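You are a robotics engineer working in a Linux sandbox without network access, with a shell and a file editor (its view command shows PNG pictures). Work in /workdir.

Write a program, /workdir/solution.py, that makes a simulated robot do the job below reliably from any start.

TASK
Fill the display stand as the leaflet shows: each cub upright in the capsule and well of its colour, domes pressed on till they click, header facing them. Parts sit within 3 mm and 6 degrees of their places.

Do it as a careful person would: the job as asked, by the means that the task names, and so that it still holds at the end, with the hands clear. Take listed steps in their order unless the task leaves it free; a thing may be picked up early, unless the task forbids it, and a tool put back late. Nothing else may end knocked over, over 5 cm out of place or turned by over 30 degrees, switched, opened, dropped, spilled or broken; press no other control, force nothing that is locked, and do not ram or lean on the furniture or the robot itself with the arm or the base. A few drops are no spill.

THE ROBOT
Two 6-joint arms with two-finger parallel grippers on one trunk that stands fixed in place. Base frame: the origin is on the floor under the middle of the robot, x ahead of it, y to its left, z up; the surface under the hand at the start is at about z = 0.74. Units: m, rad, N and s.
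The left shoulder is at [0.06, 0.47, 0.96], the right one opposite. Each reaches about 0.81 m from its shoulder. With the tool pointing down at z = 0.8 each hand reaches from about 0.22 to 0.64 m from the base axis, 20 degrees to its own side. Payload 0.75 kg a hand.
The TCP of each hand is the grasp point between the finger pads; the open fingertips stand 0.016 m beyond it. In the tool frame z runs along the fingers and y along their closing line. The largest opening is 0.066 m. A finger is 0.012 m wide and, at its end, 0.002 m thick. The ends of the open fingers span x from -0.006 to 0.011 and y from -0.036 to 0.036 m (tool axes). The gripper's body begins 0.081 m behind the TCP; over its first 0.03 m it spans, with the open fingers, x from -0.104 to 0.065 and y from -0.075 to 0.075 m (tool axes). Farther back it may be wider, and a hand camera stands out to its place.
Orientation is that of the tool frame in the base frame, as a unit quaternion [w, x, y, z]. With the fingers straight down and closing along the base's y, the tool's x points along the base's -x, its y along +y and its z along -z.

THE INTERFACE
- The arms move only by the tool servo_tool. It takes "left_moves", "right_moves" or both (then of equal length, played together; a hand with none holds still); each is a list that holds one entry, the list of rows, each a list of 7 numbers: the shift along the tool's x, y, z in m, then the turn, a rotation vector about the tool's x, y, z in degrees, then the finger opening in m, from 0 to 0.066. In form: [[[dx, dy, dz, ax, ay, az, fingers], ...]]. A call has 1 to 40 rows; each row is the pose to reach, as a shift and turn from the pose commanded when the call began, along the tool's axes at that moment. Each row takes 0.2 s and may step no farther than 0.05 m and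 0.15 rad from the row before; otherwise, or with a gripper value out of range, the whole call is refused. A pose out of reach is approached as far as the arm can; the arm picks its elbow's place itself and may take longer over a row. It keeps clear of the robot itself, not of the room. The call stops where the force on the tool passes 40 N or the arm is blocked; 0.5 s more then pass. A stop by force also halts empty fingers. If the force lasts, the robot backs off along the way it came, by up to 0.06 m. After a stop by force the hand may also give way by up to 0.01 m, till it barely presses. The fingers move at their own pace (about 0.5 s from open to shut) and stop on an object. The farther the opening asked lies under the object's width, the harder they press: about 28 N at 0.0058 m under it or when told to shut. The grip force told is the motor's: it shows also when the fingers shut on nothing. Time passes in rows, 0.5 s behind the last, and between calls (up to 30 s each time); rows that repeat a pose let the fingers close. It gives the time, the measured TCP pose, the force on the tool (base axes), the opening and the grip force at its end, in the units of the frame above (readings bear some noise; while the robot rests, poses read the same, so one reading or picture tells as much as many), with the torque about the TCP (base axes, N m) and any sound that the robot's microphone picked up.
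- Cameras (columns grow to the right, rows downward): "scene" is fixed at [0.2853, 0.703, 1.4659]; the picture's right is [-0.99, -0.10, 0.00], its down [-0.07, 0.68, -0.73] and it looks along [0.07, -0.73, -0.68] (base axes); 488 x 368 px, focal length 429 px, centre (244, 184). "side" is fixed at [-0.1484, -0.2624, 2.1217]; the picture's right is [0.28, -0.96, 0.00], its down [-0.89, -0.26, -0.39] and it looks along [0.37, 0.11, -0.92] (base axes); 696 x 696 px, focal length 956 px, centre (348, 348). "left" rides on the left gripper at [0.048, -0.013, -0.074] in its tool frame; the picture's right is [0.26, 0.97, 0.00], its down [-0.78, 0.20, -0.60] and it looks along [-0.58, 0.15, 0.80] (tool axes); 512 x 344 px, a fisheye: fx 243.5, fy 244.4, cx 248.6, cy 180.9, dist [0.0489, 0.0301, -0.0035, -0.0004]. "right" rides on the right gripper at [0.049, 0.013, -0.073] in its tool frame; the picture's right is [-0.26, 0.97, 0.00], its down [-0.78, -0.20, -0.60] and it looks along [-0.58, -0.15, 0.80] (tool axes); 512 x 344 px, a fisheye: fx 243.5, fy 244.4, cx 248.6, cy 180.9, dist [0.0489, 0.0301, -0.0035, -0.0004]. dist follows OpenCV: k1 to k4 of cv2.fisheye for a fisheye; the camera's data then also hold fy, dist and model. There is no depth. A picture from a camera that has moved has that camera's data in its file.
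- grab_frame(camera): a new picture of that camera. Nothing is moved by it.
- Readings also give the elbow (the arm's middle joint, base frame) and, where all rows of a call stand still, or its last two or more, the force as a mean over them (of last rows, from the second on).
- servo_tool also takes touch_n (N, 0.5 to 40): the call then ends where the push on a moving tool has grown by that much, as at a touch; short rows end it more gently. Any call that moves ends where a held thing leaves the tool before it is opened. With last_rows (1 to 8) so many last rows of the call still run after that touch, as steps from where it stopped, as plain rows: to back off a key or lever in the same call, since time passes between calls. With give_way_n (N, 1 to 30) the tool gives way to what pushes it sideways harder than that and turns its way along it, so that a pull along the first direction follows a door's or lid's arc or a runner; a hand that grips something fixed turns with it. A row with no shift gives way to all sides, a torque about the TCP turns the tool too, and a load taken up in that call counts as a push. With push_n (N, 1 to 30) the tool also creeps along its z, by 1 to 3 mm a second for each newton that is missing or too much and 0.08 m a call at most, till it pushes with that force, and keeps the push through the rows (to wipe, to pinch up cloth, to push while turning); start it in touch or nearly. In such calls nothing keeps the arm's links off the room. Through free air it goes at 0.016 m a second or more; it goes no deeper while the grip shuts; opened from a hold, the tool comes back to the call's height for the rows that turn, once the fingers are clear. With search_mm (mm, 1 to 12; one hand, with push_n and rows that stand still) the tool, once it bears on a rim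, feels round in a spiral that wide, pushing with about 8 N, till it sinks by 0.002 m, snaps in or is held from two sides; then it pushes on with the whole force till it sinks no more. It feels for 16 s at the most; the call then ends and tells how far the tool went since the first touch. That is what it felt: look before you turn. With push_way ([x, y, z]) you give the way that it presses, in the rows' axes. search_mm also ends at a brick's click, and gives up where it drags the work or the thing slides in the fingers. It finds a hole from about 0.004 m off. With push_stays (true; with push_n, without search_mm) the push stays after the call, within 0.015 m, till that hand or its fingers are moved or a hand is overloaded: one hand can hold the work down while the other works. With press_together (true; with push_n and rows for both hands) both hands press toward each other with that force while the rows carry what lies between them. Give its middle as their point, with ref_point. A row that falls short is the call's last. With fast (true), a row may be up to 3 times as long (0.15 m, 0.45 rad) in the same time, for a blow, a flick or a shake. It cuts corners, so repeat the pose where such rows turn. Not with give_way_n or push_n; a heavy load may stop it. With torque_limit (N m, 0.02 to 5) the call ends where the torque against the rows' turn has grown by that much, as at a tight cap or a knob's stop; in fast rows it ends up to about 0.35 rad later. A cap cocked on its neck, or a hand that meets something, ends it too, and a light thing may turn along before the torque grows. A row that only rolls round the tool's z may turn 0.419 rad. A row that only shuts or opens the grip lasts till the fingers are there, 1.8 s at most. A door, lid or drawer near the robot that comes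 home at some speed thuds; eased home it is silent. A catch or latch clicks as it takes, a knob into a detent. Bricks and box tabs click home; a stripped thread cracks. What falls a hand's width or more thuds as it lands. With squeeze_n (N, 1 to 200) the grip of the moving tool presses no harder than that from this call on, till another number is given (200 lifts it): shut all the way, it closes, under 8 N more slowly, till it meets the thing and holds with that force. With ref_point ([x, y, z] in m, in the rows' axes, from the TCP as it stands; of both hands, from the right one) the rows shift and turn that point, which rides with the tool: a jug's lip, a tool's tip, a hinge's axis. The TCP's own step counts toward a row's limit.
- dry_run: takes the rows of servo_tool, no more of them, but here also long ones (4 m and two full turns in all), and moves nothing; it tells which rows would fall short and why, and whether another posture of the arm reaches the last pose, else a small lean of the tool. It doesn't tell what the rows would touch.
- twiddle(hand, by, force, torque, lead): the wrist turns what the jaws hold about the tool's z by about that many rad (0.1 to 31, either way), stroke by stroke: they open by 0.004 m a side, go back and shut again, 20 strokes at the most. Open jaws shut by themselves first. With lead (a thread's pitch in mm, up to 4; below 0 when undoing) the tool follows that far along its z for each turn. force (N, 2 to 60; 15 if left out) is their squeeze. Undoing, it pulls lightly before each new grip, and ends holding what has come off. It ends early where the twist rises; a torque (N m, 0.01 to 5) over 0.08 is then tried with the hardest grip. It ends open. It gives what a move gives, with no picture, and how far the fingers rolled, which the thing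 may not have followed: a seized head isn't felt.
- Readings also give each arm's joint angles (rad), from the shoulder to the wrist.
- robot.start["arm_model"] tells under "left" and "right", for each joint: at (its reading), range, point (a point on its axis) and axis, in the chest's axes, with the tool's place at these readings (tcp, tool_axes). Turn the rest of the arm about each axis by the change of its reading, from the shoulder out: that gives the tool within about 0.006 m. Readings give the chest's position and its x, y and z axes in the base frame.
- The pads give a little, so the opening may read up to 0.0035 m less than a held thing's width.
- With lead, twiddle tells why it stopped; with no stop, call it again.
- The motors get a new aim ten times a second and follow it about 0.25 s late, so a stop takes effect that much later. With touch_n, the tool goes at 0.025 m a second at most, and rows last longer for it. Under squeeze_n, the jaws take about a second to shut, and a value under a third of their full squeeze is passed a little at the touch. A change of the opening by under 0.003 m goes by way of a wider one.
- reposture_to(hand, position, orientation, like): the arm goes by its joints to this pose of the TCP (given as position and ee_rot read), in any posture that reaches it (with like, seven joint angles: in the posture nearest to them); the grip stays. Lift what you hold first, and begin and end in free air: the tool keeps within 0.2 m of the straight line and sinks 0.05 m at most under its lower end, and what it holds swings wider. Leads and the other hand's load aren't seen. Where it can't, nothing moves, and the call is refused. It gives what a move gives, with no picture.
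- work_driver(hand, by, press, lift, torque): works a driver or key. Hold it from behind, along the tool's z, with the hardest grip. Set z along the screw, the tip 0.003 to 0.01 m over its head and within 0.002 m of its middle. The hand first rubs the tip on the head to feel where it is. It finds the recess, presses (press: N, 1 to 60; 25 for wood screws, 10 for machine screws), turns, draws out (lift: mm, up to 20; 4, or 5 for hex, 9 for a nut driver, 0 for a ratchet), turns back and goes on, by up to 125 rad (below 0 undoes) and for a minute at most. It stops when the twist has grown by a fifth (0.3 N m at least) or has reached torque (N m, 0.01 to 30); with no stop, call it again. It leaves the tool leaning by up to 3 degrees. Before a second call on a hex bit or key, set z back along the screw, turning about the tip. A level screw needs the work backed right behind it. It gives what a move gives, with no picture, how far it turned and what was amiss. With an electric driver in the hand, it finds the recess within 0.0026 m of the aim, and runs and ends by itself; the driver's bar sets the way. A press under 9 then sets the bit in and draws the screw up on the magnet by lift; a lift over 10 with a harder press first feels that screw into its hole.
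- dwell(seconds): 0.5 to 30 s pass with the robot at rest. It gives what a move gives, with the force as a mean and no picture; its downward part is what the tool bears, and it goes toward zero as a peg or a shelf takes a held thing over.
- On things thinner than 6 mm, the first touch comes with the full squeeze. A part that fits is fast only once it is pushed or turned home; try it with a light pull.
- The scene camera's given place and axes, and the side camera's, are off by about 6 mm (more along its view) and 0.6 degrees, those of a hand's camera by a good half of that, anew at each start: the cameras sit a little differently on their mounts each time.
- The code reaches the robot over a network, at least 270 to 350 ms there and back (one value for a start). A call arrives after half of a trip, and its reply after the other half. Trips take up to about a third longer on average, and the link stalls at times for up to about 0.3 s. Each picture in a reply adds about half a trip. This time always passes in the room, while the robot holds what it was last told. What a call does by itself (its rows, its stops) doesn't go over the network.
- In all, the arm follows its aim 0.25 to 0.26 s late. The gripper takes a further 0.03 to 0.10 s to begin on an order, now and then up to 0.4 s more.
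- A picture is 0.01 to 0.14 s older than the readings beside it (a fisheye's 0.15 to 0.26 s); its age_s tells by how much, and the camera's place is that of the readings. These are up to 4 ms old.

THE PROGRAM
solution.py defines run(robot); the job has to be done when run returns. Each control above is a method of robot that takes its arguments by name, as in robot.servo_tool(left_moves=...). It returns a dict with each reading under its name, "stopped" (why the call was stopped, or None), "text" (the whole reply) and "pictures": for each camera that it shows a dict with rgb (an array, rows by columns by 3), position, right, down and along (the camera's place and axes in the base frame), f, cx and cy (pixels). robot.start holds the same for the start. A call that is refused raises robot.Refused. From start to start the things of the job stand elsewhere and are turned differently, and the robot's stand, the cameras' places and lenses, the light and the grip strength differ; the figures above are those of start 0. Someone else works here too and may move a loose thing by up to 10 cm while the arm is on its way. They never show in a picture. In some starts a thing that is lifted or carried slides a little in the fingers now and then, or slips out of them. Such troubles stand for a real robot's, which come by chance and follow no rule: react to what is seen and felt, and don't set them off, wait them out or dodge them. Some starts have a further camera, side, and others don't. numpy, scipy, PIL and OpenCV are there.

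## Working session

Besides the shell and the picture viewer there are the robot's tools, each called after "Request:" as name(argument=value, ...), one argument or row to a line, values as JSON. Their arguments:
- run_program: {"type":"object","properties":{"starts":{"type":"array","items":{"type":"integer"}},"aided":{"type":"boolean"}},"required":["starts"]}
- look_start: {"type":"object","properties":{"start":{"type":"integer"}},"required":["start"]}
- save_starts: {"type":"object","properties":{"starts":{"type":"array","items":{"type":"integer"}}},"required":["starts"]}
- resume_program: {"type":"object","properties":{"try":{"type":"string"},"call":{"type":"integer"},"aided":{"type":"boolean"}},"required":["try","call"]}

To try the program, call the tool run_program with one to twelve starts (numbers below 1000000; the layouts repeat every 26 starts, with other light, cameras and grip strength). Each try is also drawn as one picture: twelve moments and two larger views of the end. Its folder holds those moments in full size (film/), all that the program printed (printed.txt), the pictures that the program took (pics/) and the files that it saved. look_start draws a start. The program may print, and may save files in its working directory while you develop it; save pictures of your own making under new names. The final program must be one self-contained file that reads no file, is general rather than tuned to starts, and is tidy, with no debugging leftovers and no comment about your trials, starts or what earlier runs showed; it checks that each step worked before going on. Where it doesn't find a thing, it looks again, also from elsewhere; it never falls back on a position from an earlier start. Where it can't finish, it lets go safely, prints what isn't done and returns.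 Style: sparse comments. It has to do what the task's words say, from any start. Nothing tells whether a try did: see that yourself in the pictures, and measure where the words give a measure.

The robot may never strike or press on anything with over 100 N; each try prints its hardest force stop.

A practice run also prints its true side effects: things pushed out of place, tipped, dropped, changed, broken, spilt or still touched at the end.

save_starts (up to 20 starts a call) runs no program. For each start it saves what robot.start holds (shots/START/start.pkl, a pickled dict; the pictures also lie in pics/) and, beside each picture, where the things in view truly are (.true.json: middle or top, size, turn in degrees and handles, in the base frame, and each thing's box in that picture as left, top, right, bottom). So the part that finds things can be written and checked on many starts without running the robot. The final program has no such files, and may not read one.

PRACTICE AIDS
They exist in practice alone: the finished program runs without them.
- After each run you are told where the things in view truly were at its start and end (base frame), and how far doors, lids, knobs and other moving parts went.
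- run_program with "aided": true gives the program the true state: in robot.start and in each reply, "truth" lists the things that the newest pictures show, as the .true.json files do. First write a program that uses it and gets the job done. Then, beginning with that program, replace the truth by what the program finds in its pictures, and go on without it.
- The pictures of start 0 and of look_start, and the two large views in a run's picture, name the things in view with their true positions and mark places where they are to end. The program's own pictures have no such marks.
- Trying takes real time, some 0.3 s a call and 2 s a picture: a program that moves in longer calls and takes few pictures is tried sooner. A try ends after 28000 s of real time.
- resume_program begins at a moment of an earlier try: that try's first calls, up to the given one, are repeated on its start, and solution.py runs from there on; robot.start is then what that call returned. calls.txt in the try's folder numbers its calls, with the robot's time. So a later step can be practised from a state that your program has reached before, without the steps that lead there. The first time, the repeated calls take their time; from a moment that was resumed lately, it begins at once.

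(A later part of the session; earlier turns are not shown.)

```bash
cd /workdir && cat src/g_plan.py
```

```text
# ---------------------------------------------------------------- planning

TRUNK = np.array([(0, 0, 0, 0.175, 0.7, 0, 0, 0.83), (0, 0, 0, 0.16, 0.7, 0, 0, 0.92)]
                 + [(0.06, y, 0, 0, 0, radius, 0, top) for y in (-0.47, 0.47) for radius, top in ((0.1, 1.0), (0.06, 1.1))])
HOVER = 0.045
STAND_OFF = pose(-0.06 * UP)
# The direction, in tool axes, in which a hand camera has the clearest view.
AIM = np.array([-0.35, 0, 0.94])
RELAY_COST, PASSING_COST, HOPELESS, IMPOSSIBLE = 3.0, 8.0, 30.0, 250.0
BODY = 0.001 * np.array(
    [(x, y, -81) for x in (-28, 0, 28) for y in range(-75, 76, 25)]
    + [(x, y, -78) for x in (47, 65) for y in (-33, -11, 11, 33)]
    + [(x, y, z) for x, z in ((-55, -90), (-72, -88), (-88, -88), (-102, -91), (-108, -104), (-113, -118), (-118, -132))
       for y in (-36, -12, 12, 36)]
    + [(45 * x, 45 * y, z) for x, y, _ in around(8) for z in (-140, -200, -240)])
# Where a part is pinched: height, how far the fingertips reach below that, its width, and the opening for it.
PINCH = {"insert": (0.0105, 0.003, 0.054, OPEN), "cup": (0.0165, 0.0045, 0.049, 0.064),
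         "cub": (HEAD[2], 0.0055, 0.022, 0.04), "dome": (0.0045, 0.0025, 0.05, 0.064),
         "card": (0.082, 0.006, 0.003, 0.03)}


def fingers(opening):
    s = np.array([0, 0.06, 0.14, 0.25, 0.4, 0.6, 0.8, 1])[:, None, None]
    points = np.r_[((1 - s) * FINGER[0, :4] + s * FINGER[0, 4:]).reshape(-1, 3), FINGER[1, :6]]
    return np.r_[finger_points(points, opening, -1), finger_points(points, opening, 1)]


def in_blocks(points, blocks):
    """Each point in the frame of each block: along, across and height."""
    dx, dy = points[..., 0, None] - blocks[:, 0], points[..., 1, None] - blocks[:, 1]
    cos, sin = np.cos(blocks[:, 2]), np.sin(blocks[:, 2])
    return cos * dx + sin * dy, cos * dy - sin * dx, points[..., -1, None]


def room_beside(points, blocks):
    """How far each point lies outside each block, seen from above."""
    x, y, _ = in_blocks(points, blocks)
    x, y = np.abs(x) - blocks[:, 3], np.abs(y) - blocks[:, 4]
    return np.hypot(np.maximum(x, 0), np.maximum(y, 0)) + np.minimum(np.maximum(x, y), 0) - blocks[:, 5]


def crowding(hands, points, blocks, scale=0.003):
    """Grows as points of the hand come near blocks or the table. Points far from the fingertips need more room."""
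    if hands.ndim > 2 and len(hands) > 64:
        return np.concatenate([crowding(some, points, blocks, scale) for some in np.array_split(hands, len(hands) // 32)])
    margin = 0.08 * np.maximum(FINGER[0, 0, 2] - points[:, 2], 0)[:, None]
    points = apply(hands, points)
    near = norm(blocks[:, :2] - hands[..., :2, 3].reshape(-1, 1, 2), axis=-1).min(0)
    blocks = blocks[near < 0.24 + norm(blocks[:, 3:6], axis=1)]
    z = points[..., 2:]
    room = np.concatenate([np.maximum(room_beside(points, blocks) - margin, 3 * (z - margin - blocks[:, 7])),
                           3 * (z - margin - TABLE) + 0.004], -1).min(-2)
    return 5 * (np.exp(-np.maximum(room, -0.03) / scale) + 20 * np.maximum(-room, 0) / scale).sum(-1)


def straining(arm, hands):
    """Grows as joints near their limits, and near poses at which the arm has fallen short."""
    slack = arm.slack(hands)
    cost = np.where(slack < -1, HOPELESS * (1 - 0.07 * slack), 2 * np.exp(-1.12 * np.maximum(slack, -1)))
    for T in arm.failed:
        cost = cost + 8 * np.exp(-(((hands - T) * (3, 3, 3, 18)) ** 2).sum((-1, -2)))
    return cost


def hidden(points, eye, blocks):
    """Which points lie behind or inside blocks."""
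    facing = np.arctan2(eye[1] - blocks[:, 1], eye[0] - blocks[:, 0])
    blocks = np.c_[blocks[:, :2], np.where(blocks[:, 5] > 0, facing, blocks[:, 2]), blocks[:, 3:]]
    half = blocks[:, 3:5] + blocks[:, 5:6] * (0.8, 1)
    low, high = np.c_[-half, blocks[:, 6]], np.c_[half, blocks[:, 7]]
    start, end = (np.stack(np.broadcast_arrays(*in_blocks(p, blocks)), -1) for p in (points, eye[None]))
    a, b = (low - start) / (end - start + 1e-12), (high - start) / (end - start + 1e-12)
    enter, leave = np.minimum(a, b).max(-1), np.maximum(a, b).min(-1)
    return ((enter < leave) & (leave > 0.01) & (enter < 1)).any(-1)


@functools.lru_cache(None)
def holds(kind):
    """Hand poses in a part's frame, by way of holding and heading, as it is picked and once the fingers have squared it,
    and how awkward each is. A small part is best held under the camera, and a cub by its face and the back of its head."""
    height, depth = PINCH[kind][:2]
    long = kind in LONG
    headings = np.arange(0, 360, 180 if long else 10) * DEG
    leans = np.arange(-45, {"card": 76, "cub": 106}.get(kind, 61), 5 if long else 7.5) * DEG
    places = {"insert": (0, -0.015, 0.015), "card": np.arange(-0.09, 0.091, 0.015)}.get(kind, (0,))
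    skews = (0, -5, 5, -10, 10, -15, 15, -20, 20, -27, 27) if kind == "card" else (0,)
    best_lean, give = {"cub": (-24, 30), "dome": (-10, 40), "cup": (-5, 45), "insert": (-10, 35), "card": (0, 45)}[kind]
    picking, holding, awkward = [], [], []
    for lean, x, skew in itertools.product(leans, places, skews):
        side = np.sin(lean)
        beyond = (depth - 0.0049 * abs(side) + 0.003 * side ** 2) / max(np.cos(lean), 0.25 if long else 0.6)
        pad = np.array([0.0034 + 0.003 * side, 0, max(0.0164 - beyond, 0.006)])
        for hands, rot in ((picking, rx(skew * DEG) @ pointing(headings, lean)), (holding, pointing(headings, lean))):
            hands.append(pose((x, 0, height) - rot @ pad, rot))
        awkward.append(((lean / DEG - best_lean) / give) ** 2 + (x / (0.07 if kind == "card" else 0.015)) ** 2 + (skew / 5) ** 2)
    across = np.minimum((np.sin(headings) / 0.15) ** 2, 2.5) + 2.5 * np.minimum((np.sin(2 * headings) / 0.5) ** 2, 1)
    return np.array(picking), np.array(holding), np.array(awkward)[:, None] + across * (kind == "cub")


def squared(in_hand):
    """A flat-sided part's pose in the hand, once the fingers have squared it."""
    pad, normal = pose((0.003, 0, 0.013)), in_hand[:3, 1] * np.sign(in_hand[1, 1])
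    T = pad @ pose(rot=turn(np.arccos(min(normal[1], 1)) * unit(np.cross(normal, (0, 1, 0))))) @ inv(pad) @ in_hand
    return shifted(T, (0, -T[1, 3], 0))


def arm_blocks(arm):
    """Columns round an arm's hand and forearm."""
    T, q = arm.tcp, arm.motor
    wrist, elbow = T[:3, 3] - HAND * T[:3, 2], arm.shoulder + UPPER_ARM * (rz(q[0]) @ ry(q[1] + ELBOW_BEND))[:, 2]
    spots = [(apply(T, (0.01, 0, -0.09)), 0.09), (apply(T, (-0.07, 0, -0.11)), 0.075)]
    spots += [(wrist + s * (elbow - wrist), 0.07) for s in (0, 0.3, 0.6)]
    return np.array([(x, y, 0, 0, 0, radius, z - radius, z + radius) for (x, y, z), radius in spots])


def varied(hands, costs):
    """Which hand poses are the cheapest, leaving out those that are alike."""
    chosen, costs = [], np.array(costs, float)
    while len(chosen) < 160 and costs.min() < np.inf:
        chosen.append(costs.argmin())
        costs[norm((hands - hands[chosen[-1]]) * (0.7, 0.7, 0.7, 9), axis=(1, 2)) < 0.2] = np.inf
    return chosen


class Leg:
    """One pick and place by one arm."""

    def __init__(self, cost, arm, hold, goal):
        self.cost, self.arm, self.hold, self.goal = cost, arm, hold, goal


def cheapest(legs):
    return min(legs, key=lambda leg: leg.cost)


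class Planner:
    def __init__(self, arms, scene):
        self.arms, self.scene = arms, scene

    def blocks(self, thing=None, T=None):
        """Everything but a thing and, if it stands at T, the capsule that it is part of."""
        others = [other for other in self.scene.things if other.T is not None and other is not thing]
        if T is not None and thing.kind in CLOUDS:
            others = [other for other in others
                      if other.kind not in CLOUDS or norm((other.middle() - thing.middle(T))[:2]) > 0.02]
        return np.concatenate([TRUNK] + [other.blocks() for other in others])

    def efforts(self, thing, T, hands, blocks=None):
        """For each arm, the cost of standing and hovering at hand poses with a thing at T."""
        costs = np.array([np.maximum(straining(arm, hands), straining(arm, shifted(hands, 1.2 * HOVER * UP)))
                          + PASSING_COST * (arm.held not in (None, thing)) for arm in self.arms])
        costs += (hands[..., 2, 1] / 0.15) ** 2 * (thing.kind != "card")
        costs += HOPELESS * ((hands[..., 2, :3] @ BODY.T).min(-1) + hands[..., 2, 3] < TABLE + 0.004)
        worth = costs.min(0) < HOPELESS
        costs[:, ~worth] += 30 * HOPELESS
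        if blocks is not None and worth.any():
            costs[:, worth] += (crowding(hands[worth], fingers(PINCH[thing.kind][3]), blocks)
                                + crowding(hands[worth], BODY, np.r_[blocks, thing.blocks(T)]))
        return costs

    def ends(self, thing, T, blocks=None):
        hands, T = holds(thing.kind)[T is not thing.T], shifted(T, max(TABLE - thing.lowest(T), 0) * UP)
        return self.efforts(thing, T, T @ hands, blocks)

    def effort_at(self, arm, goal):
        """The cost of putting a thing down as it is held."""
        hands = goal[None] @ inv(arm.held.in_hand)
        return self.efforts(arm.held, goal, hands, self.blocks(arm.held))[self.arms.index(arm), 0]

    def best_leg(self, thing, pick, place, goal):
        hands, _, awkward = holds(thing.kind)
        free = thing.kind in ROUND
        total = pick + awkward + (place.min(-1, keepdims=True) if free else place)
        arm, way, heading = np.unravel_index(total.argmin(), total.shape)
        if free:
            goal = goal @ hands[way, place[arm, way].argmin()] @ inv(hands[way, heading])
        return Leg(total.min(), self.arms[arm], hands[way, heading], goal)

    def free_spots(self, thing):
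        """Bare places on the table, with what each costs."""
        spots = flat(0, 0)[None].repeat(27 * 61, 0)
        spots[:, :2, 3] = np.mgrid[0.25:0.515:0.01, -0.3:0.305:0.01].reshape(2, -1).T
        off_table = [(0, 0, 0, self.scene.edge + 0.015, 1, 0, 0, TABLE + 0.016)]
        blocks = np.concatenate([self.blocks(thing), off_table]
                                + [tray.footprint() for tray in self.scene.trays if tray.T is not None])
        room = room_beside(spots[:, :3, 3], blocks).min(1)
        chosen = []
        for k in np.argsort(-room):
            if room[k] > min(thing.reach, 0.027) + 0.02 and all(norm(spots[k] - spots[j]) > 0.035 for j in chosen):
                chosen.append(k)
        return spots[chosen], blocks

    def handover(self, card, k, gives, giving, place):
        """The best way for arm k, with one of some holds at their costs, to hand the card to the other arm,
        each wrist keeping to its own side. Returns the cost, which hold it is, the card's pose in the air and the other arm's hold."""
        _, takes, awkward = holds(card.kind)
        spots = np.array([flat(x, y, yaw * DEG, 0.83) for x in (0.3, 0.36, 0.42) for y in (-0.08, 0, 0.08)
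                          for yaw in range(0, 360, 15)])
        profile, sides = np.unique(np.r_[fingers(0)[::4], BODY] * (1, 0, 1), axis=0), []
        for arm, hands, costs in ((self.arms[k], gives, giving), (self.arms[1 - k], takes, place[1 - k] + awkward)):
            hands, costs = hands.reshape(-1, 4, 4), np.ravel(costs)
            chosen = varied(hands, costs)
            in_air = spots[:, None] @ hands[chosen]
            strain = (straining(arm, in_air) + straining(arm, in_air @ STAND_OFF)) / 2
            sides.append((chosen, costs[chosen] + strain, apply(hands[chosen], np.r_[profile, apply(STAND_OFF, profile)]),
                          arm.sign * (in_air[..., 1, 3] - HAND * in_air[..., 1, 2])))
        (given, giving, giver, giver_aside), (taken, taking, taker, taker_aside) = sides
        room = np.array([[cdist(a, b).min() for b in taker] for a in giver])
        total = giving[:, :, None] + taking[:, None] + 20 * np.exp(-(room - 0.03) / 0.01)
        total += 20 * np.exp(-(giver_aside[:, :, None] + taker_aside[:, None] - 0.12) / 0.03)
        total += crowding(spots, card.hull(), self.blocks(card), 0.012)[:, None, None]
        spot, i, j = np.unravel_index(total.argmin(), total.shape)
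        return total.min(), given[i], spots[spot], takes.reshape(-1, 4, 4)[taken[j]]

    def passing(self, arm, goal):
        """Where an arm best holds out the card, and how the other best takes it: if it can, so as to mount it."""
        card = arm.held
        place = self.ends(card, goal, self.blocks(card))
        return self.handover(card, self.arms.index(arm), inv(card.in_hand), 0, np.minimum(place, place.min() + 15))[2:]

    def relay(self, thing, pick, place, rest=np.eye(4)):
        """The best leg to a free spot, on which the thing rests in a given way, and from which it goes on."""
        (spots, taken), blocks = self.free_spots(thing), self.blocks(thing)

        def by_way_of(spot, blocks=None):
            there = self.ends(thing, spot @ rest, blocks)
            leg = self.best_leg(thing, pick, there, spot @ rest)
            leg.cost += RELAY_COST + self.best_leg(thing, there, place, spot).cost
            leg.cost += norm(spot[:3, 3] - thing.T[:3, 3]) + crowding(spot, thing.hull() + 0.004 * UP, taken, 0.004)
            return leg

        yaws = [0] if thing.kind in ROUND else range(0, 360, 20)
        spots = sorted((T for spot in spots for T in turned(spot, yaws)), key=lambda spot: by_way_of(spot).cost)
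        return cheapest(by_way_of(spot, blocks) for spot in spots[:12] + spots[12:120:9])

    def next_leg(self, thing, goal):
        """The move that takes a thing to its goal or, if that is easier or it isn't due, to where it can get there from.
        A lying cub may have to be turned on the table before it can be stood up."""
        pick, place = (self.ends(thing, T, self.blocks(thing, T)) for T in (thing.T, goal))
        if thing.kind == "cub":
            place += 2 * holds("cub")[2]
        legs = [self.best_leg(thing, pick, place, goal)] * (not self.scene.before(thing))
        if legs and legs[0].cost < RELAY_COST + pick.min() + place.min():
            return legs[0]
        if thing.kind == "card":
            picking, holding, awkward = holds(thing.kind)
            for k, arm in enumerate(self.arms):
                cost, way, spot, _ = self.handover(thing, k, holding, pick[k] + awkward, place)
                legs.append(Leg(RELAY_COST + cost, arm, picking.reshape(-1, 4, 4)[way], spot))
        else:
            legs.append(self.relay(thing, pick, place))
        if thing.kind == "cub" and tilt_of(thing.T) > 60 * DEG:
            standing = RELAY_COST + self.ends(thing, flat(0.45, 0.2), TRUNK).min((0, 2), keepdims=True)
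            rest = inv(flat(*thing.middle()[:2])) @ thing.resting(thing.T[:3, :3], TABLE)
            legs.append(self.relay(thing, pick, standing, rest))
        return cheapest(legs)

    def behind_card(self, thing):
        """True if a part can be got at only with the card out of the way."""
        rest = [other.blocks() for other in self.scene.things
                if other.T is not None and other not in (thing, self.scene.card)]
        blocked, free = (self.ends(thing, thing.T, blocks).min()
                         for blocks in (self.blocks(thing), np.concatenate([TRUNK] + rest)))
        return blocked > free + 3 * HOPELESS

    def hemmed_in(self, thing):
        """True if a loose part will be much harder to pick once the parts before it are mounted."""
        if thing.T is None or thing.mounted or thing.kind not in CLOUDS:
            return False
        before = self.scene.before(thing)
        later = [other.blocks(self.scene.goal_of(other) if other in before else None)
                 for other in self.scene.things if other.T is not None and other is not thing]
        now, then = (self.ends(thing, thing.T, blocks).min()
                     for blocks in (self.blocks(thing), np.concatenate([TRUNK] + later)))
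        return then > 1.5 * now + 6

    def push_for(self, thing, leg):
        """The shift that a long part needs away from the trunk, as far as there is room, for a hand to fit over it."""
        away = unit(thing.T[:3, 1] * (1, 1, 0)) * np.sign(thing.T[0, 1])
        lack = TRUNK[0, 3] + 0.008 - apply(leg.arm.as_read(thing.T @ leg.hold), BODY)[:, 0].min()
        blocks = self.blocks(thing)[len(TRUNK):]
        for shift in np.arange(lack, 0.011, -0.002):
            if room_beside(apply(shifted(thing.T, shift * away), thing.hull()), blocks).min() > 0.01:
                return shift * away
        return None

    def prop_for(self, cub):
        """The stroke of the fingertips that takes a leaning cub's head over its feet, from just above the cup's lip.
        Returns the leg and the shift from its goal back to its start."""
        seat, lean = self.scene.goal_of(cub), cub.T[:3, 2] * (1, 1, 0)
        goal = pose(seat[:3, 3] + 0.028 * unit(lean) - HEAD[2] * lean + 0.007 * UP, rz(np.arctan2(lean[0], -lean[1])))
        back = 0.007 * unit(lean) + HEAD[2] * lean
        start, end = (self.ends(cub, T, self.blocks(cub, seat)) for T in (shifted(goal, back), goal))
        return self.best_leg(cub, start, end, goal), back

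    def spot_for(self, arm):
        """A free place on the table for the thing as it is held."""
        thing = arm.held
        spots, taken = self.free_spots(thing)
        goals = np.concatenate([turned(spot, range(0, 360, 20)) for spot in spots[:25]])
        hands = goals @ inv(thing.in_hand)
        cost = self.efforts(thing, goals[0], hands)[self.arms.index(arm)]
        cost += crowding(hands, self.outline(arm), taken) + norm(hands[:, :3, 3] - arm.tcp[:3, 3], axis=1)
        return goals[cost.argmin()]

    def nearness(self, arm, hands):
        """Grows as the hand, or what it holds, comes near anything at poses in free air."""
        return crowding(hands, self.outline(arm), self.obstacles(arm), 0.012)

    def parking(self, arm):
        """Where a hand waits beside the work, with what it holds upright."""
        if not arm.held:
            return pose((0.26, 0.5 * arm.sign, 1.03), pointing(0.0))
        spots = np.array([flat(x, 0.5 * arm.sign, yaw * DEG, 0.93) for x in (0.28, 0.34, 0.4) for yaw in range(0, 360, 15)])
        hands = spots @ inv(arm.held.in_hand)
        return hands[np.argmin(straining(arm, hands) + self.nearness(arm, hands) + 5 * spots[:, 0, 3]
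                               + 0.1 * np.abs(arm.ik(hands)[:, 5] - arm.motor[5]))]

    def vantage(self, arm, point, distance, dislike):
        """A pose from which the hand's camera looks at a point. dislike prices the directions of view."""
        leans, headings = np.meshgrid(np.arange(-42.5, 56, 7.5) * DEG, np.arange(0, 360, 10) * DEG)
        rot = pointing(headings.ravel(), leans.ravel())
        aims = rot @ AIM
        hands = pose(point - distance * aims - rot @ arm.mount[:3, 3], rot)
        cost = straining(arm, hands) + self.nearness(arm, hands) + dislike(aims) + (arm.ik(hands)[:, 5] / 2.5) ** 2
        return hands[cost.argmin()], cost.min()

    def obstacles(self, arm):
        return np.r_[self.blocks(arm.held), arm_blocks(arm.other)]

    def outline(self, arm, opening=0):
        """Points on the hand and on what it holds."""
        points = np.r_[fingers(max(opening, arm.gap)), BODY]
        return np.r_[points, apply(arm.held.in_hand, arm.held.hull())] if arm.held else points

    def route(self, arm, goal, opening):
        """Poses that lead to a goal by the lowest path that keeps well clear of everything."""
        points, blocks = self.outline(arm, opening), self.obstacles(arm)
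        ends, paths = np.array([arm.polar(arm.tcp), arm.polar(goal)]), []
        for rise, back, lean in itertools.product((0, 0.02, 0.04, 0.07, 0.1, 0.14, 0.19), (0, 0.05, 0.12), (1, 0.2)):
            over = ends.copy()
            over[:, 2] = np.maximum(ends[:, 2], ends[:, 2].min() + rise)
            over[:, 0] = np.minimum(over[:, 0], np.sqrt(0.575 ** 2 - (over[:, 2] + HAND * np.cos(over[:, 4])
                                                                      - arm.shoulder[2]) ** 2))
            over[:, 0] = np.where(over[:, 2] > ends[:, 2], over[:, 0], ends[:, 0])
            inner = np.c_[np.minimum(over[:, 0], over[:, 0].max() - back), over[:, 1:4], lean * over[:, 4:]]
            stations = [ends[0], over[0], inner[0], inner[1], over[1], ends[1]]
            poses = arm.sweep(stations, 0.02)
            cost = crowding(poses, points, blocks, 0.012).mean() + 0.3 * straining(arm, poses).mean()
            paths.append((cost + 4 * rise + 3 * back - 0.5 * lean, stations))
        return arm.sweep(min(paths, key=lambda path: path[0])[1])
```

```bash
cd /workdir && cat src/h_scene.py
```

```text
# ---------------------------------------------------------------- what is where

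LEAST_SCORE = {"stand": 0.45, "insert": 0.65, "card": 0.62, "cup tray": 0.5, "cub tray": 0.55, "leaflet": 0.55,
               "cup": 0.7, "cub": 0.4, "dome": 0.7}
# The share of a thing's edges that fit when its pose is beyond doubt, and below which it isn't there.
SURE = {"stand": 0.6, "insert": 0.6, "cup": 0.6, "cub": 0.74, "dome": 0.5, "card": 0.65}
LEAST_SHARE = {"stand": 0.35, "insert": 0.4, "cup": 0.35, "cub": 0.5, "dome": 0.33, "card": 0.35}
RESTING, ASKEW = prior((10, 10, 3), (0.7, 0.7, 9)), prior((10, 10, 5), (12, 12, 12))
# How freely a part sits in the hand, in mm and degrees along the tool's axes, and the angles it may swing by.
# A dome's outline says nothing of its tilt.
IN_HAND = {"insert": ((3, 1.5, 2), (0.7, 3, 0.7), range(-8, 9, 4)), "cup": ((3, 1.5, 2), (3, 4, 3), range(-30, 31, 10)),
           "cub": ((3, 1.5, 2), (3, 4, 3), range(-30, 31, 10)), "dome": ((3, 1.5, 2), (0.1, 0.1, 0.1), [0]),
           "card": ((4, 0.2, 4), (0.1, 4, 0.1), range(-20, 21, 4))}
# Heights of the seats over the insert's underside.
SEAT = {"cup": 0.006, "cub": 0.010, "dome": 0.0245}


class Scene:
    def __init__(self):
        self.stand, self.insert, self.card, self.holder = map(Thing, ("stand", "insert", "card", "holder"))
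        self.cups, self.cubs, self.domes = ([Thing(kind, colour) for colour in COLOURS] for kind in SEAT)
        self.trays, self.leaflet = [Thing("cup tray"), Thing("cub tray")], Thing("leaflet")
        self.parts = [self.insert, *self.cups, *self.cubs, *self.domes, self.card]
        self.things = [self.stand, *self.parts, self.holder, *self.trays, self.leaflet]
        self.stand.mounted, self.edge = True, 0.17

    def place_of(self, thing):
        """Where a part belongs, in the stand's frame."""
        if thing is self.card:
            return pose((0, 0.036, 0.008))
        recess = pose((0, -0.0112, 0.008))
        return recess if thing is self.insert else shifted(recess, well(thing.colour) + SEAT[thing.kind] * UP)

    def goal_of(self, thing):
        return self.stand.T @ self.place_of(thing)

    def before(self, thing):
        """The parts that are yet to be mounted before one is due."""
        return [part for part in self.parts[:self.parts.index(thing)] if not part.mounted]

    def at_seat(self, thing):
        return norm((thing.middle() - self.goal_of(thing)[:3, 3])[:2]) < 0.025

    def floor(self, point):
        """The height of the table or tray under a point."""
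        inside = [room_beside(point, tray.footprint()) < 0 for tray in self.trays if tray.T is not None]
        return TABLE + 0.004 * np.any(inside)

    def free_cells(self, thing):
        """The cells that no other thing takes up and where this one has not been looked for in vain."""
        free = CELLS[..., 0] > (0.55 if thing is self.leaflet else self.edge - 0.01)
        under = [*self.trays, self.holder] + self.display * (thing.kind == "cub" and self.insert.mounted)
        for other in self.things:
            if other.T is not None and other is not thing and other not in under:
                room = 0.11 if thing is self.leaflet else 0.012
                free = free & (room_beside(CELLS, other.footprint())[..., 0] > room * (not thing.kind.endswith("tray")))
        for point in thing.absent:
            free = free & (norm(CELLS - point[:2], axis=-1) > 0.025)
        return free

    def find(self, views, things, near=None):
        """Places things by pictures, the clearest of each kind first. Those that don't show are left without a pose."""
        allowed = True if near is None else norm(CELLS - near[:2], axis=-1) < 0.18
        for kind in LEAST_SCORE:
            wanted = [thing for thing in things if thing.kind == kind]
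            chart = Chart(views, self.card if wanted and kind in CLOUDS and self.card.T is not None else None)
            for thing in wanted:
                thing.T = None
            while wanted:
                matches = [(*chart.match(thing, allowed & self.free_cells(thing)), thing) for thing in wanted]
                score, T, thing = max(matches, key=lambda match: match[0])
                wanted.remove(thing)
                if score > LEAST_SCORE[kind]:
                    thing.T = shifted(T, (self.floor(T[:3, 3]) - TABLE) * (kind in CLOUDS) * UP)
        if self.stand in things and self.stand.T is not None:
            views = sorted(views, key=lambda view: norm(view.pose[:3, 3] - self.stand.T[:3, 3]))
            views = [view for view in views if in_view(view, self.stand) > 0.7][:5]
            self.stand.T = max(turned(self.stand.T, (0, 180)),
                               key=lambda T: sum(sight(view, stand_edges, T)[1] for view in views))
        if self.card in things and self.card.T is not None:
            self.holder.T = shifted(self.card.T, -0.006 * UP)

    def shape_of(self, things):
        """The edges of things that nothing hides, as one body in the frame of the first."""
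        T = things[0].T
        solid = [thing for thing in self.things if thing.T is not None and thing.kind != "dome"]
        blocks = [np.concatenate([other.blocks() for other in solid if other is not thing] + [TRUNK]) for thing in things]

        def shape(eye):
            edges = []
            for thing, others in zip(things, blocks):
                relative = inv(T) @ thing.T
                for edge in thing.edges(apply(inv(relative), eye)):
                    edges.append(edge.only(~hidden(apply(thing.T, edge.points), apply(T, eye), others)).moved(relative))
            return joined(edges)

        return shape

    def measure(self, things, view, weights, poses=None, span=0.0, plane=LEVEL):
        """Fits things, as one body, to a picture, beginning at the likeliest of some poses of the first.
        Returns that thing's pose and the share of the edges that fit."""
        shape, poses = self.shape_of(things), [things[0].T] if poses is None else poses

        def best_of(starts):
            no_spin = [np.r_[0, 0, 0, T[:3, 2]] * 500 * (things[0].kind in ROUND) for T in starts]
            return max((fit([view], [shape], [T], [np.vstack([weights, row])])[0][:2] for T, row in zip(starts, no_spin)),
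                       key=lambda result: result[1])

        T, share = best_of((search(view, shape, poses, span, plane) if span else poses)[:1 + min(len(poses) // 6, 5)])
        if things[0].kind == "cub" and len(poses) > 20 and share < SURE["cub"]:
            # The search may take one petal of the flower for another, or the cub's back for its front.
            return best_of(T @ pose(rot=rz(np.arange(0, 360, 36) * DEG)))
        return T, share

    def guesses(self, thing, known):
        """Ever wider guesses at how a loose thing lies: poses, and how firmly to keep to them."""
        seat, at_seat = self.goal_of(thing), self.at_seat(thing)
        floor = seat[2, 3] if at_seat else self.floor(thing.middle())
        turns = [0] if known or thing.kind in ROUND else range(0, 360, 15) if thing.kind == "cub" else range(-6, 7, 3)
        if tilt_of(thing.T) < 3 * DEG:
            for lift in (0, 0.006, -0.006):
                yield turned(thing.resting(rz(yaw_of(thing.T)), floor + lift), turns), RESTING
        yield turned(thing.T, [0] if thing.kind in ROUND else (-6, 0, 6)), ASKEW
        if thing.kind in CLOUDS and not known and at_seat:
            yield [seat @ pose(0.002 * UP, turn(tilt * DEG * way) @ rz(spin * DEG)) for tilt in (16, 32, 48)
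                   for way in around(12) for spin in ((-30, 0, 30) if thing.kind == "cub" else [0])], ASKEW
        elif thing.kind in ("cup", "cub") and not known:
            spins = range(0, 360, 45) if thing.kind == "cub" else [0]
            tilts = (0, 85) if thing.kind == "cub" else (0, 25, 60, 95, 135, 180)
            yield [thing.resting(rz(yaw * DEG) @ ry(tilt * DEG) @ rz(spin * DEG), floor) for tilt in tilts
                   for yaw in range(0, 360, 20) for spin in (spins if tilt else [0])], ASKEW

    def see_loose(self, thing, view, known=False):
        """Measures a thing near where it is thought, or known, to be. False if it isn't there."""
        best = (None, LEAST_SHARE[thing.kind] - 0.05)
        for poses, weights in self.guesses(thing, known):
            T, share = self.measure([thing], view, weights, poses, 0.006 if known else 0.018)
            best = (T, share) if share > best[1] + 0.05 else best
            if share > SURE[thing.kind] or thing.kind == "dome" and share > LEAST_SHARE["dome"]:
                break
        if best[0] is not None:
            thing.T = best[0]
        return best[0] is not None

    def see_card(self, view):
        """Measures the card from its front or back. False if it isn't there."""
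        T, share = self.measure([self.card], view, prior((10, 10, 5), (4, 4, 8)), turned(self.card.T, (-6, 0, 6)), 0.018)
        if share > LEAST_SHARE["card"]:
            self.card.T = T
        return share > LEAST_SHARE["card"]

    @property
    def display(self):
        return [member for member in (self.stand, self.insert, *self.cups) if member.mounted]

    def move_display(self, T):
        change = T @ inv(self.stand.T)
        for thing in self.things:
            if thing.mounted:
                thing.T = change @ thing.T

    def see_display(self, view, doubt, thing=None):
        """Measures the stand and what is mounted on it, lastly the cup that a thing goes into.
        doubt is how many mm off it may be. False if it isn't there."""
        T, share = self.measure(self.display, view, prior((doubt, doubt, min(doubt, 5)), (1, 1, doubt / 2)),
                                turned(levelled(self.stand.T), np.array([-1, 0, 1]) * doubt / 8), 0.0012 * doubt)
        if share < LEAST_SHARE["stand"]:
            return False
        if thing and thing.kind in LONG:
            # Over a long part, a camera looks along the stand and can't tell how far that way it lies.
            T = T @ pose((apply(inv(T), self.stand.T[:3, 3])[0], 0, 0))
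        self.move_display(T)
        if thing and thing.kind in ("cub", "dome"):
            cup = self.cups[COLOURS.index(thing.colour)]
            T, share = self.measure([cup], view, prior((0.7, 0.7, 0.4), (0.1, 0.1, 0.1)))
            if share > LEAST_SHARE["cup"]:
                self.move_display(shifted(self.stand.T, T[:3, 3] - cup.T[:3, 3]))
        return True

    def ends_fit(self, view):
        """True if the edges that run across the display fit a picture. The others would fit anywhere along it."""
        shape, weights = self.shape_of(self.display), prior((5, 5, 5), (1, 1, 2))
        T, _ = self.measure(self.display, view, weights, span=0.009)
        return fit([view], [lambda eye: [edge.only(np.abs(edge.along[:, 0]) < 0.7) for edge in shape(eye)]],
                   [T], [10 * weights], [2])[0][1] > 0.5

    def register(self, view, things):
        """Corrects a picture's place by things in it. False if they don't show."""
        T, share = self.measure(things, view, prior((10, 10, 6), (1, 1, 2)), span=0.018)
        if share > LEAST_SHARE[things[0].kind]:
            view.correction = things[0].T @ inv(T)
        return share > LEAST_SHARE[things[0].kind]

    def see_against_display(self, thing, views, weights):
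        """Measures a long part and the display together, in pictures from two sides. False if they don't show."""
        (stand, share, _), (T, own_share, _) = fit(
            views, [self.shape_of(self.display), self.shape_of([thing])], [levelled(self.stand.T), thing.T],
            [prior((5, 5, 5), (0.4, 0.4, 2)), weights])
        if share < LEAST_SHARE["stand"] or own_share < LEAST_SHARE[thing.kind]:
            return False
        self.move_display(stand)
        thing.T = T
        return True

    def error_of(self, thing, views):
        """How far a part is off its seat: mm sideways and in height, degrees of tilt and of turn. None if it isn't there."""
        thing.T = self.goal_of(thing)
        if len(views) > 1:
            self.register(views[1], self.display)
            weights = prior((4, 4, 4), (2, 2, 2))
            if thing is self.card:
                weights = prior((1, 0.2, 4), (0.7, 2, 0.1), thing.T[:3, :3])
                stuck = [thing.T @ pose(z * UP, ry(a * DEG)) for z in np.arange(0, 0.03, 0.006) for a in (0, -3, 3, -7, 7)]
                thing.T, _ = self.measure([thing], views[1], weights, stuck, 0.0015, thing.T[:3, [0, 2]].T)
            seen = self.see_against_display(thing, views, weights)
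        else:
            poses = turned(thing.T, [0] if thing.kind != "cub" else range(-45, 46, 5) if thing.mounted else range(0, 360, 10))
            thing.T, share = self.measure([thing], views[0], prior((2, 2, 1.5), (5, 5, 12)), poses, 0.003)
            seen = share > LEAST_SHARE[thing.kind]
        error = apart(thing.T, self.goal_of(thing))
        middle = 1000 * (thing.middle() - thing.middle(self.goal_of(thing)))
        return np.array([norm(middle[:2]), max(middle[2], 0), norm(error[3:5]) / DEG, error[5] / DEG]) if seen else None

    def see_held(self, arm, view):
        """Measures how a thing sits between the fingers, where it may have slid. False if it can't be made out."""
        thing, hand = arm.held, arm.tcp
        shifts, turns, slides = IN_HAND[thing.kind]
        weights = prior(shifts, turns, hand[:3, :3])
        span, plane = 0.0075, LEVEL
        if thing is self.card:
            thing.T, span, plane = hand @ squared(thing.in_hand), 0.018, hand[:3, [0, 2]].T
        T, share = self.measure([thing], view, weights)
        if share < SURE[thing.kind]:
            pad = pose((0.003, 0, 0.013))
            slid = [hand @ pad @ pose((0, 0, z), ry(angle * DEG)) @ inv(hand @ pad) @ thing.T
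                    for z in (0, 0.004) for angle in slides]
            T, share = max((T, share), self.measure([thing], view, weights / 1.5, slid, span, plane),
                           key=lambda result: result[1] + 0.1 * (result[0] is T))
        if share > LEAST_SHARE[thing.kind]:
            thing.T, thing.in_hand = T, inv(hand) @ T
        return share > LEAST_SHARE[thing.kind]
```

```bash
cd /workdir && cat src/b_arm.py src/e_shapes.py
```

```text
# ---------------------------------------------------------------- arms

UPPER_ARM, ELBOW_BEND = np.hypot(0.3, 0.05955), np.arctan2(0.05955, 0.3)
FOREARM, HAND = 0.3, 0.1998
OPEN = 0.066
# The joints' working limits, and how far they may be passed in need.
JOINT_LOW = np.array([-2.0, -1.6, 0.72, -1.9, 0.3, -2.95])
JOINT_HIGH = np.array([2.0, 1.16, 2.8, 1.9, 2.1, 2.95])
RESERVE = np.array([0.09, 0.09, 0.09, 0.09, 0.06, 0.03])
STIFFNESS = np.array([43, 265, 227, 10, 37, 10])
RUN_UP = np.array([0.9, 3, 1.5, 0, 0, 0]) * DEG
NOISE = np.random.default_rng(0).normal(size=(500, 6))


def by_rows(*stations):
    """Poses along straight lines through stations, a slow row apart."""
    rows = [stations[0]]
    for start, end in zip(stations, stations[1:]):
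        way = untwist(inv(start) @ end)
        count = int(np.ceil(max(norm(way[:3]), 0.2 * norm(way[3:])) / 0.008))
        rows += [start @ twist(way * (k + 1) / count) for k in range(count)]
    return rows


class Arm:
    """One arm. True joint angles are the motors' plus an offset; the left ones are mirrored to share one model."""

    def __init__(self, robot, side):
        self.robot, self.side, self.sign = robot, side, 1 if side == "left" else -1
        start = robot.start
        self.mirror = np.array([-self.sign, 1, 1, -self.sign, 1, -self.sign])
        self.shoulder = np.round(np.add(start["chest position"], start["arm_model"][side]["point"][1]), 3)
        self.stops = (np.delete(start["arm_model"][side]["range"], 2, 0) + (0.01, -0.01)).T
        self.offset, self.opening, self.held, self.other = np.zeros(6), OPEN, None, None
        self.clicks, self.bumped, self.failed, self.lags = 0, False, [], []
        self.read(start)
        self.anchor()
        self.mount = self.given_mount = inv(self.command) @ camera_pose(start["pictures"][side])

    def fk(self, q):
        swing, lift, bend, roll, pitch, spin = np.moveaxis(q, -1, 0)
        upper, fore = rz(swing) @ ry(lift + ELBOW_BEND), rz(swing) @ ry(lift + bend)
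        rot = fore @ rz(roll) @ ry(pitch) @ rz(spin)
        return pose(self.shoulder + upper[..., 2] * UPPER_ARM + fore[..., 2] * FOREARM + rot[..., 2] * HAND, rot)

    def ik(self, T):
        """Joint angles for one pose or many; the arm is stretched towards those out of reach."""
        w = T[..., :3, 3] - T[..., :3, 2] * HAND - self.shoulder
        far = np.clip(norm(w, axis=-1), 0.02, UPPER_ARM + FOREARM - 1e-9)
        swing = np.arctan2(w[..., 1], w[..., 0])
        lift = np.arctan2(np.hypot(w[..., 0], w[..., 1]), w[..., 2])
        lift = lift - np.arccos((UPPER_ARM ** 2 + far ** 2 - FOREARM ** 2) / (2 * UPPER_ARM * far))
        bend = np.pi - np.arccos((UPPER_ARM ** 2 + FOREARM ** 2 - far ** 2) / (2 * UPPER_ARM * FOREARM))
        m = np.swapaxes(rz(swing) @ ry(lift + bend), -1, -2) @ T[..., :3, :3]
        return np.stack([swing, lift - ELBOW_BEND, bend + ELBOW_BEND, np.arctan2(m[..., 1, 2], m[..., 0, 2]),
                         np.arccos(np.clip(m[..., 2, 2], -1, 1)), np.arctan2(m[..., 2, 1], -m[..., 2, 0])], -1)

    def jacobian(self, q):
        return np.array([self.fk(q + 1e-5 * e)[:3, 3] - self.fk(q)[:3, 3] for e in np.eye(6)]).T / 1e-5

    def slack(self, T):
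        """How far the joints are from their working limits at a pose; -1 where one has used up its reserve."""
        motor = self.ik(T) - self.offset
        slack = np.minimum(motor - JOINT_LOW, JOINT_HIGH - motor)
        return (slack / np.where(slack < 0, RESERVE, RESERVE.max())).min(-1)

    def bearing(self, point):
        return np.arctan2(point[..., 1] - self.shoulder[1], point[..., 0] - self.shoulder[0])

    def read(self, reply):
        """Takes over the readings; the finer position reading refines the coarse joint readings."""
        q = np.delete(reply[self.side + "_joint angles"], 2) * self.mirror
        J, rest = self.jacobian(q), reply[self.side + "_position"] - self.fk(q)[:3, 3]
        self.motor = q + J.T @ np.linalg.solve(J @ J.T + 0.002 * np.eye(3), rest)
        self.reply, self.gap = reply, reply[self.side + "_finger_gap"]
        if self.held:
            self.held.T = self.tcp @ self.held.in_hand
        self.clicks += "snap" in str(reply.get("heard"))
        self.bumped |= any(word in str(reply.get("stopped")) for word in ("force", "blocked"))

    def anchor(self):
        """At the start and after a stop, the robot's command is the measured pose."""
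        self.command, self.play = self.fk(self.motor), np.zeros(6)

    @property
    def tcp(self):
        return self.fk(self.motor + self.offset)

    def as_read(self, T):
        return self.fk(self.ik(T) - self.offset)

    @property
    def tip(self):
        """The point that is steered, in the tool's frame: the foot of what the hand holds."""
        return self.held.in_hand[:, 3] if self.held else np.eye(4)[3]

    @property
    def sag(self):
        """The middle of each joint's band, as it shows while the hand is in free air."""
        return self.ik(self.command) - self.motor - self.play * self.band / 2

    @property
    def band(self):
        """Friction: a joint stands still while its command moves within a band of this width."""
        return np.array([0.57, 3.5 * self.polar(self.tcp)[0], 0.75, 0.15, 0.15, 0.5]) * DEG

    def send(self, commands, opening=None, **options):
        """Plays commanded poses as rows. False if the robot stopped or fell short on the way."""
        self.opening = self.opening if opening is None else float(np.clip(opening, 0, OPEN))
        commands, before, aims = list(commands), self.motor, self.ik(np.array([self.command, *commands]))
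        while commands:
            rows, last = [], np.zeros(6)
            while len(rows) < min(40, len(commands)) and norm(last[3:]) < 2.4:
                k = len(rows)
                x = untwist(inv(self.command) @ commands[k])
                if norm(x[:3] - last[:3]) > 0.048 or norm(x[3:] - last[3:]) > 0.145:
                    commands.insert(k, self.command @ twist((x + last) / 2))
                    continue
                rows.append([*x[:3].tolist(), *np.degrees(x[3:]).tolist(), self.opening])
                last = x
            self.read(self.robot.servo_tool(**{self.side + "_moves": [rows]}, **options))
            self.command, commands = commands[len(rows) - 1], commands[len(rows):]
            if self.reply["stopped"]:
                self.other.read(self.reply)
                self.other.anchor()
            if self.reply["stopped"] or "out of reach" in self.reply["text"]:
                self.anchor()
                return False
        self.track_play(np.diff(aims, axis=0), self.motor - before)
        return True

    def track_play(self, steps, moved):
        """Keeps where each joint's command lies in its band, from -1 to 1."""
        half, net = self.band / 2, steps.sum(0)
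        slid = (np.abs(moved) > 0.15 * DEG) & (moved * net > 0)
        seen = np.where(slid, np.sign(moved), np.clip(self.play + (net - moved) / half, -1, 1))
        for step in steps:
            self.play = np.clip(self.play + step / half, -1, 1)
        self.play = np.where(np.abs(steps).sum(0) < np.abs(net) + 0.1 * DEG, seen, self.play)

    def polar(self, T):
        """A pose as the wrist's distance and bearing from the shoulder, height, relative heading, lean and roll."""
        wrist = T[:3, 3] - T[:3, 2] * HAND
        heading, roll = np.arctan2(-T[0, 1], T[1, 1]), np.arcsin(T[2, 1])
        lean, spin = np.arctan2(-T[2, 0], -T[2, 2]), self.ik(T)[5]
        return np.array([norm((wrist - self.shoulder)[:2]), self.bearing(wrist), T[2, 3],
                         wrap(heading - self.bearing(wrist) + spin) - spin, lean, roll])

    def from_polar(self, polar):
        far, bearing, z, heading, lean, roll = np.moveaxis(polar, -1, 0)
        rot = rz(bearing + heading) @ rx(roll) @ pointing(0.0, lean)
        p = self.shoulder + far[..., None] * rz(bearing)[..., 0] + rot[..., 2] * HAND
        p[..., 2] = z
        return pose(p, rot)

    def sweep(self, stations, step=0.035):
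        """Poses through polar stations, a row apart, easing in and out."""
        stations = np.array(stations)
        s = np.linspace(0, len(stations) - 1, 20 * len(stations))
        fine = np.array([np.interp(s, range(len(stations)), column) for column in stations.T]).T
        poses = self.from_polar(fine)
        change = np.maximum(norm(np.diff(poses[:, :3, 3], axis=0), axis=1),
                            0.2 * norm(np.diff(poses[:, :3, :3], axis=0), axis=(1, 2)))
        along = np.r_[0, np.cumsum(change + 1e-9)]
        s = np.linspace(0, 1, int(1.3 * along[-1] / step) + 3)[1:]
        s = (0.6 * s * s * (3 - 2 * s) + 0.4 * s) * along[-1]
        return self.from_polar(np.array([np.interp(s, along, column) for column in fine.T]).T)

    def follow(self, poses, opening=None):
        """Follows a path through free air as far as the joints allow. False if the hand doesn't arrive."""
        self.lags, angles = [], np.clip(self.ik(poses) - self.offset, *self.stops)
        if not self.send(self.fk(np.r_[angles, angles[-1:]]), opening):
            return False
        if norm(self.miss(poses[-1])[0]) > 0.03:
            self.anchor()
            return False
        return True

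    def nudge(self, shift):
        """Shifts the command, in base axes."""
        last = shifted(self.command, shift)
        return self.send(by_rows(self.command, last)[1:] + [last] * 2)

    def miss(self, goal):
        """The shift and the turn that would take the hand to a pose."""
        goal, here = self.as_read(goal), self.fk(self.motor)
        return (goal - here)[:3] @ self.tip, turn_vector(goal[:3, :3] @ here[:3, :3].T)

    def command_for(self, wanted, rot):
        """The command with given axes that, for all the doubt about the friction, best shifts the hand as wanted."""
        gaps = np.array([1 - self.play, -1 - self.play])[:, None] * self.band / 2
        upper, lower = gaps + NOISE[:32].reshape(2, 16, 6) * (0.2 * np.abs(gaps) + 0.03 * DEG)
        command = pose(self.command[:3] @ self.tip - rot @ self.tip[:3], rot)
        aim, shift = self.ik(self.command), wanted
        for spread in (0.006, 0.002, 0.0007, 0.0002):
            shifts = shift + spread * NOISE[:, :3] * (np.arange(len(NOISE)) > 0)[:, None]
            step = (self.ik(shifted(command, shifts)) - aim)[:, None]
            moved = np.maximum(step - upper, 0) + np.minimum(step - lower, 0)
            reached = (self.fk(self.motor + moved) - self.fk(self.motor))[..., :3, :] @ self.tip
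            cost = ((reached - wanted) ** 2 @ (1, 1, 0.4)).mean(1) + 0.002 * ((shifts - wanted) ** 2).sum(1)
            shift = shifts[cost.argmin()]
        return shifted(command, shift)

    def steer(self, goal, turning=False):
        """Takes the hand straight to a pose or, without turning, to its position."""
        wanted, rot = self.miss(goal)[0], self.command[:3, :3]
        if turning:
            move = self.ik(goal) - self.offset - self.motor
            slack = (np.clip(move / (0.2 * DEG), -1, 1) - self.play) * self.band / 2
            rot = self.fk(self.ik(self.command) + move + slack)[:3, :3]
        last = self.command_for(wanted, rot)
        first = self.command_for(0.003 * unit(wanted), self.command[:3, :3]) if norm(wanted) > 0.007 else last
        return self.send(by_rows(first, last) + [last] * 3)

    def glide(self, goal, tries=1):
        """Comes down on a pose, each time by the same run-up, so that the joints lag alike and that can be allowed for.
        From there the hand goes on down straight."""
        for _ in range(tries):
            ways = np.r_[1, np.sign(self.ik(shifted(goal, -0.001 * UP)) - self.ik(goal))[1:3], 0, 0, 0]
            lag = np.mean(self.lags[-3:], 0) if self.lags else self.sag + ways * self.band / 2
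            q = self.ik(goal) - self.offset + lag
            aim, slack = self.fk(q), self.fk(self.ik(self.command) - (ways + self.play * ways ** 2) * self.band / 2)
            back = shifted(aim, apply(self.fk(q - ways * RUN_UP) - aim, -HAND * UP) + 0.012 * UP)
            rows = by_rows(slack, shifted(slack, 0.008 * UP), back, shifted(aim, 0.008 * UP), aim)
            if not self.send(rows + [aim] * 2):
                self.failed.append(goal)
                raise Trouble(f"the {self.side} arm fell short of the {self.held}'s seat")
            self.lags.append(q - self.motor)
            if norm(self.miss(goal)[0] * (1, 1, 0.3)) < 0.0008:
                return

    def bear_down(self, force):
        """Adds to the downward push of a hand that rests on something, without pushing it sideways."""
        J = self.jacobian(self.motor)
        return self.nudge(-force * (J / STIFFNESS) @ J[2])

    def unload(self, sag):
        """Takes back a push, so that the hand stays where it is when it lets go."""
        self.send([self.fk(self.motor + sag)] * 3)
        self.play = np.zeros(6)

    def descend(self, goal, tries=2):
        """Lowers the hand to a position or till it meets something. Returns how far above it the hand stays."""
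        sag = self.sag
        for _ in range(tries):
            self.steer(goal)
            shift = self.miss(goal)[0]
            if shift[2] < -0.001:
                self.unload(sag)
            if norm(shift * (1, 1, 0.7)) < 0.001:
                break
        return -self.miss(goal)[0][2]

    def sink(self, goal):
        """After a glide, goes on down to a pose's height or till the hand meets something."""
        sag = self.sag
        self.nudge(self.miss(goal)[0][2] * UP)
        if self.miss(goal)[0][2] < -0.001:
            self.unload(sag)

    def grip(self, opening, **options):
        return self.send([self.command] * 3, opening, **options)


# ---------------------------------------------------------------- the parts
# Each part's frame lies under its middle, with z up and the display's front towards -y.

PITCH = 0.068
INSERT = np.array([0.102, 0.027, 0.014])
STAND = 0.001 * np.array([[(-110, -44.4, 0), (110, 44.4, 8)], [(-107.7, -43.8, 8), (107.7, 21.2, 13)],
                          [(-106.7, 29, 8), (-90, 43, 38)], [(90, 29, 8), (106.7, 43, 38)]])
CUP = lathe([(0.0247 * np.sqrt(1 - ((z - 0.02) / 0.022) ** 2), z) for z in np.linspace(0, 0.0183, 12)] + [(0.0204, 0.0233)])
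DOME = lathe([(0.025, 0)] + [(0.025 * np.cos(a), 0.005 + 0.025 * np.sin(a)) for a in np.linspace(0, np.pi / 2, 16)])
CARD = np.array([0.1, 0.0015, 0.11])
HEAD = np.array([0, 0, 0.0229])
FLOWER = np.array([0, 0, 0.0344])
# Head, snout, ears, arms and feet, then the body, then the flower: centre and radii.
CUB = 0.001 * np.array(
    [(0, 0, 22.9, 12.1, 10, 10.7), (0, -9.7, 20, 3.8, 1.8, 2.6)]
    + [(s * x, *rest) for s in (-1, 1) for x, *rest in
       ((10.1, 0, 28.7, 2.5, 1.9, 3), (8, -0.8, 9.1, 2.1, 2.2, 2.5), (4.5, -5.3, 2.3, 2.5, 2.6, 2.1))]
    + [(0, 0, 6, 6.3, 5.8, 7), (0, 0, 34.4, 4, 4, 2.2)]
    + [(-3.4 * y, 3.4 * x, 34.4, 2.9, 2.9, 2.2) for x, y, _ in around(5)])
SLIMMER = {"pink": 0.0, "blue": 0.00037, "yellow": 0.00037}


def well(colour):
    return np.array([(COLOURS.index(colour) - 1) * PITCH, 0, 0])


def stand_edges(eye):
    return [box_outline("green-red", STAND, eye, 0.005, 8), box_outline("green", STAND, eye, 0.015, 5)]


def insert_edges(eye):
    x, y, z = INSERT
    edges = []
    for colour in COLOURS:
        edges += [circle(colour, well(colour) + z * UP, 0.0244, 40, "ridge"),
                  circle(colour, well(colour) + 0.006 * UP, 0.0127, 20)]
    for s in (-1, 1):
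        edges += [straight("light", (-x, s * y, z), (x, s * y, z), (0, s, 0), 30, 0.03),
                  straight("light", (s * x, -y, z), (s * x, y, z), (s, 0, 0), 10)]
    return joined(edges)


def cup_edges(colour, eye, seated):
    """In its well, a cup's outline is lost in the well's ring of the same colour."""
    lip = [circle("dark", 0.0237 * UP, 0.0196, 48), circle("light", 0.0233 * UP, 0.02045, 48, "ridge")]
    return lip if seated else lip + [outline(colour, CUP, eye, 60)]


def cub_edges(colour, eye):
    names = np.array([colour] * 8 + [""] + ["purple"] * 6)
    return lumps_outline(names, CUB[:, :3], CUB[:, 3:] - SLIMMER[colour], eye)


def dome_edges(eye):
    return [outline("glass", 0.975 * DOME, eye, 90)]


def card_edges(eye):
    x, y, z = CARD
    return [box_outline("no blue", np.array([[(-x, -y, 0), (x, y, z)]]), eye, (0.005, 0.005, 0.0025), 1, "step")]


def rim(x, y):
    return [(s * (x - 6), 0, 6, y, 0, 16) for s in (-1, 1)] + [(0, s * (y - 6), x, 6, 0, 16) for s in (-1, 1)]


# Upright blocks that enclose each kind of thing: x, y, half length, half width, rounding and top, in mm.
BLOCKS = {
    "stand": [(0, 0, 110, 44.4, 0, 8), (0, -11.3, 107.7, 32.5, 0, 13), (-98.4, 36, 8.4, 7, 0, 38),
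              (98.4, 36, 8.4, 7, 0, 38)],
    "insert": [(0, 0, 102, 27, 0, 14)],
    "cup": [(0, 0, 0, 0, 24.5, 23)],
    "cub": [(0, 0, 0, 0, 12.5, 37)],
    "dome": [(0, 0, 0, 0, 25, 15), (0, 0, 0, 0, 22, 23), (0, 0, 0, 0, 16, 30)],
    "card": [(0, 0, 100, 2, 0, 110)],
    "holder": [(0, 0, 60, 26, 0, 24)],
    "leaflet": [(0, 0, 215, 100 - 16 * k, 0, 45 * (k + 1)) for k in range(6)],
    "cup tray": rim(100, 135),
    "cub tray": rim(95, 55),
}
ROUND, LONG = ("cup", "dome"), ("insert", "card")
CLOUDS = {"cup": CUP, "dome": DOME,
          "cub": (CUB[:, None, :3] + CUB[:, None, 3:] * unit(np.array(list(np.ndindex(3, 3, 3))) - 1.0)).reshape(-1, 3)}


class Thing:
    def __init__(self, kind, colour="", T=None):
        self.kind, self.colour, self.T = kind, colour, T
        self.sizes = 0.001 * np.array(BLOCKS[kind])
        self.in_hand, self.mounted, self.clicked, self.absent = None, False, False, []

    def __str__(self):
        return f"{self.colour} {self.kind}".strip()

    def edges(self, eye):
        if self.kind == "cup":
            return cup_edges(self.colour, eye, self.mounted)
        if self.kind == "cub":
            return cub_edges(self.colour, eye)
        return {"stand": stand_edges, "insert": insert_edges, "dome": dome_edges, "card": card_edges}[self.kind](eye)

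    @property
    def height(self):
        return self.sizes[:, 5].max()

    @property
    def reach(self):
        """How far the thing extends from its upright axis."""
        return (norm(np.abs(self.sizes[:, :2]) + self.sizes[:, 2:4], axis=1) + self.sizes[:, 4]).max()

    def middle(self, T=None):
        return apply(self.T if T is None else T, self.height / 2 * UP)

    def blocks(self, T=None):
        """Rows of x, y, yaw, half length, half width, rounding, bottom and top."""
        T = self.T if T is None else T
        if tilt_of(T) > 25 * DEG and self.kind in CLOUDS:
            x, y, z = self.middle(T)
            return np.array([(x, y, 0, 0, 0, max(self.reach, self.height / 2), z - self.reach, z + self.reach)])
        rows = []
        for x, y, length, width, rounding, top in self.sizes:
            x, y, z = apply(T, (x, y, top / 2))
            rows.append((x, y, yaw_of(T), length, width, rounding, z - top / 2, z + top / 2))
        return np.array(rows)

    def footprint(self):
        half = (np.abs(self.sizes[:, :2]) + self.sizes[:, 2:4]).max(0)
        return np.array([(*self.middle()[:2], yaw_of(self.T), *half, self.sizes[0, 4], TABLE, TABLE + self.height)])

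    def lowest(self, T):
        return apply(T, CLOUDS.get(self.kind, [0 * UP]))[:, 2].min()

    def resting(self, rot, floor):
        """The thing with other axes, its middle over the same spot and its lowest point on the floor."""
        T = pose(self.middle() - rot[:, 2] * self.height / 2, rot)
        return shifted(T, (floor - self.lowest(T)) * UP)

    def hull(self):
        if self.kind in CLOUDS:
            return np.r_[self.reach * around(12), self.reach * around(12) + self.height * UP]
        length, width = self.sizes[0, 2:4]
        return np.array([(x, y, 0) for x in np.linspace(-length, length, 15) for y in (-width, 0, width)]
                        + [(x, 0, self.height) for x in (-length, 0, length)])
```

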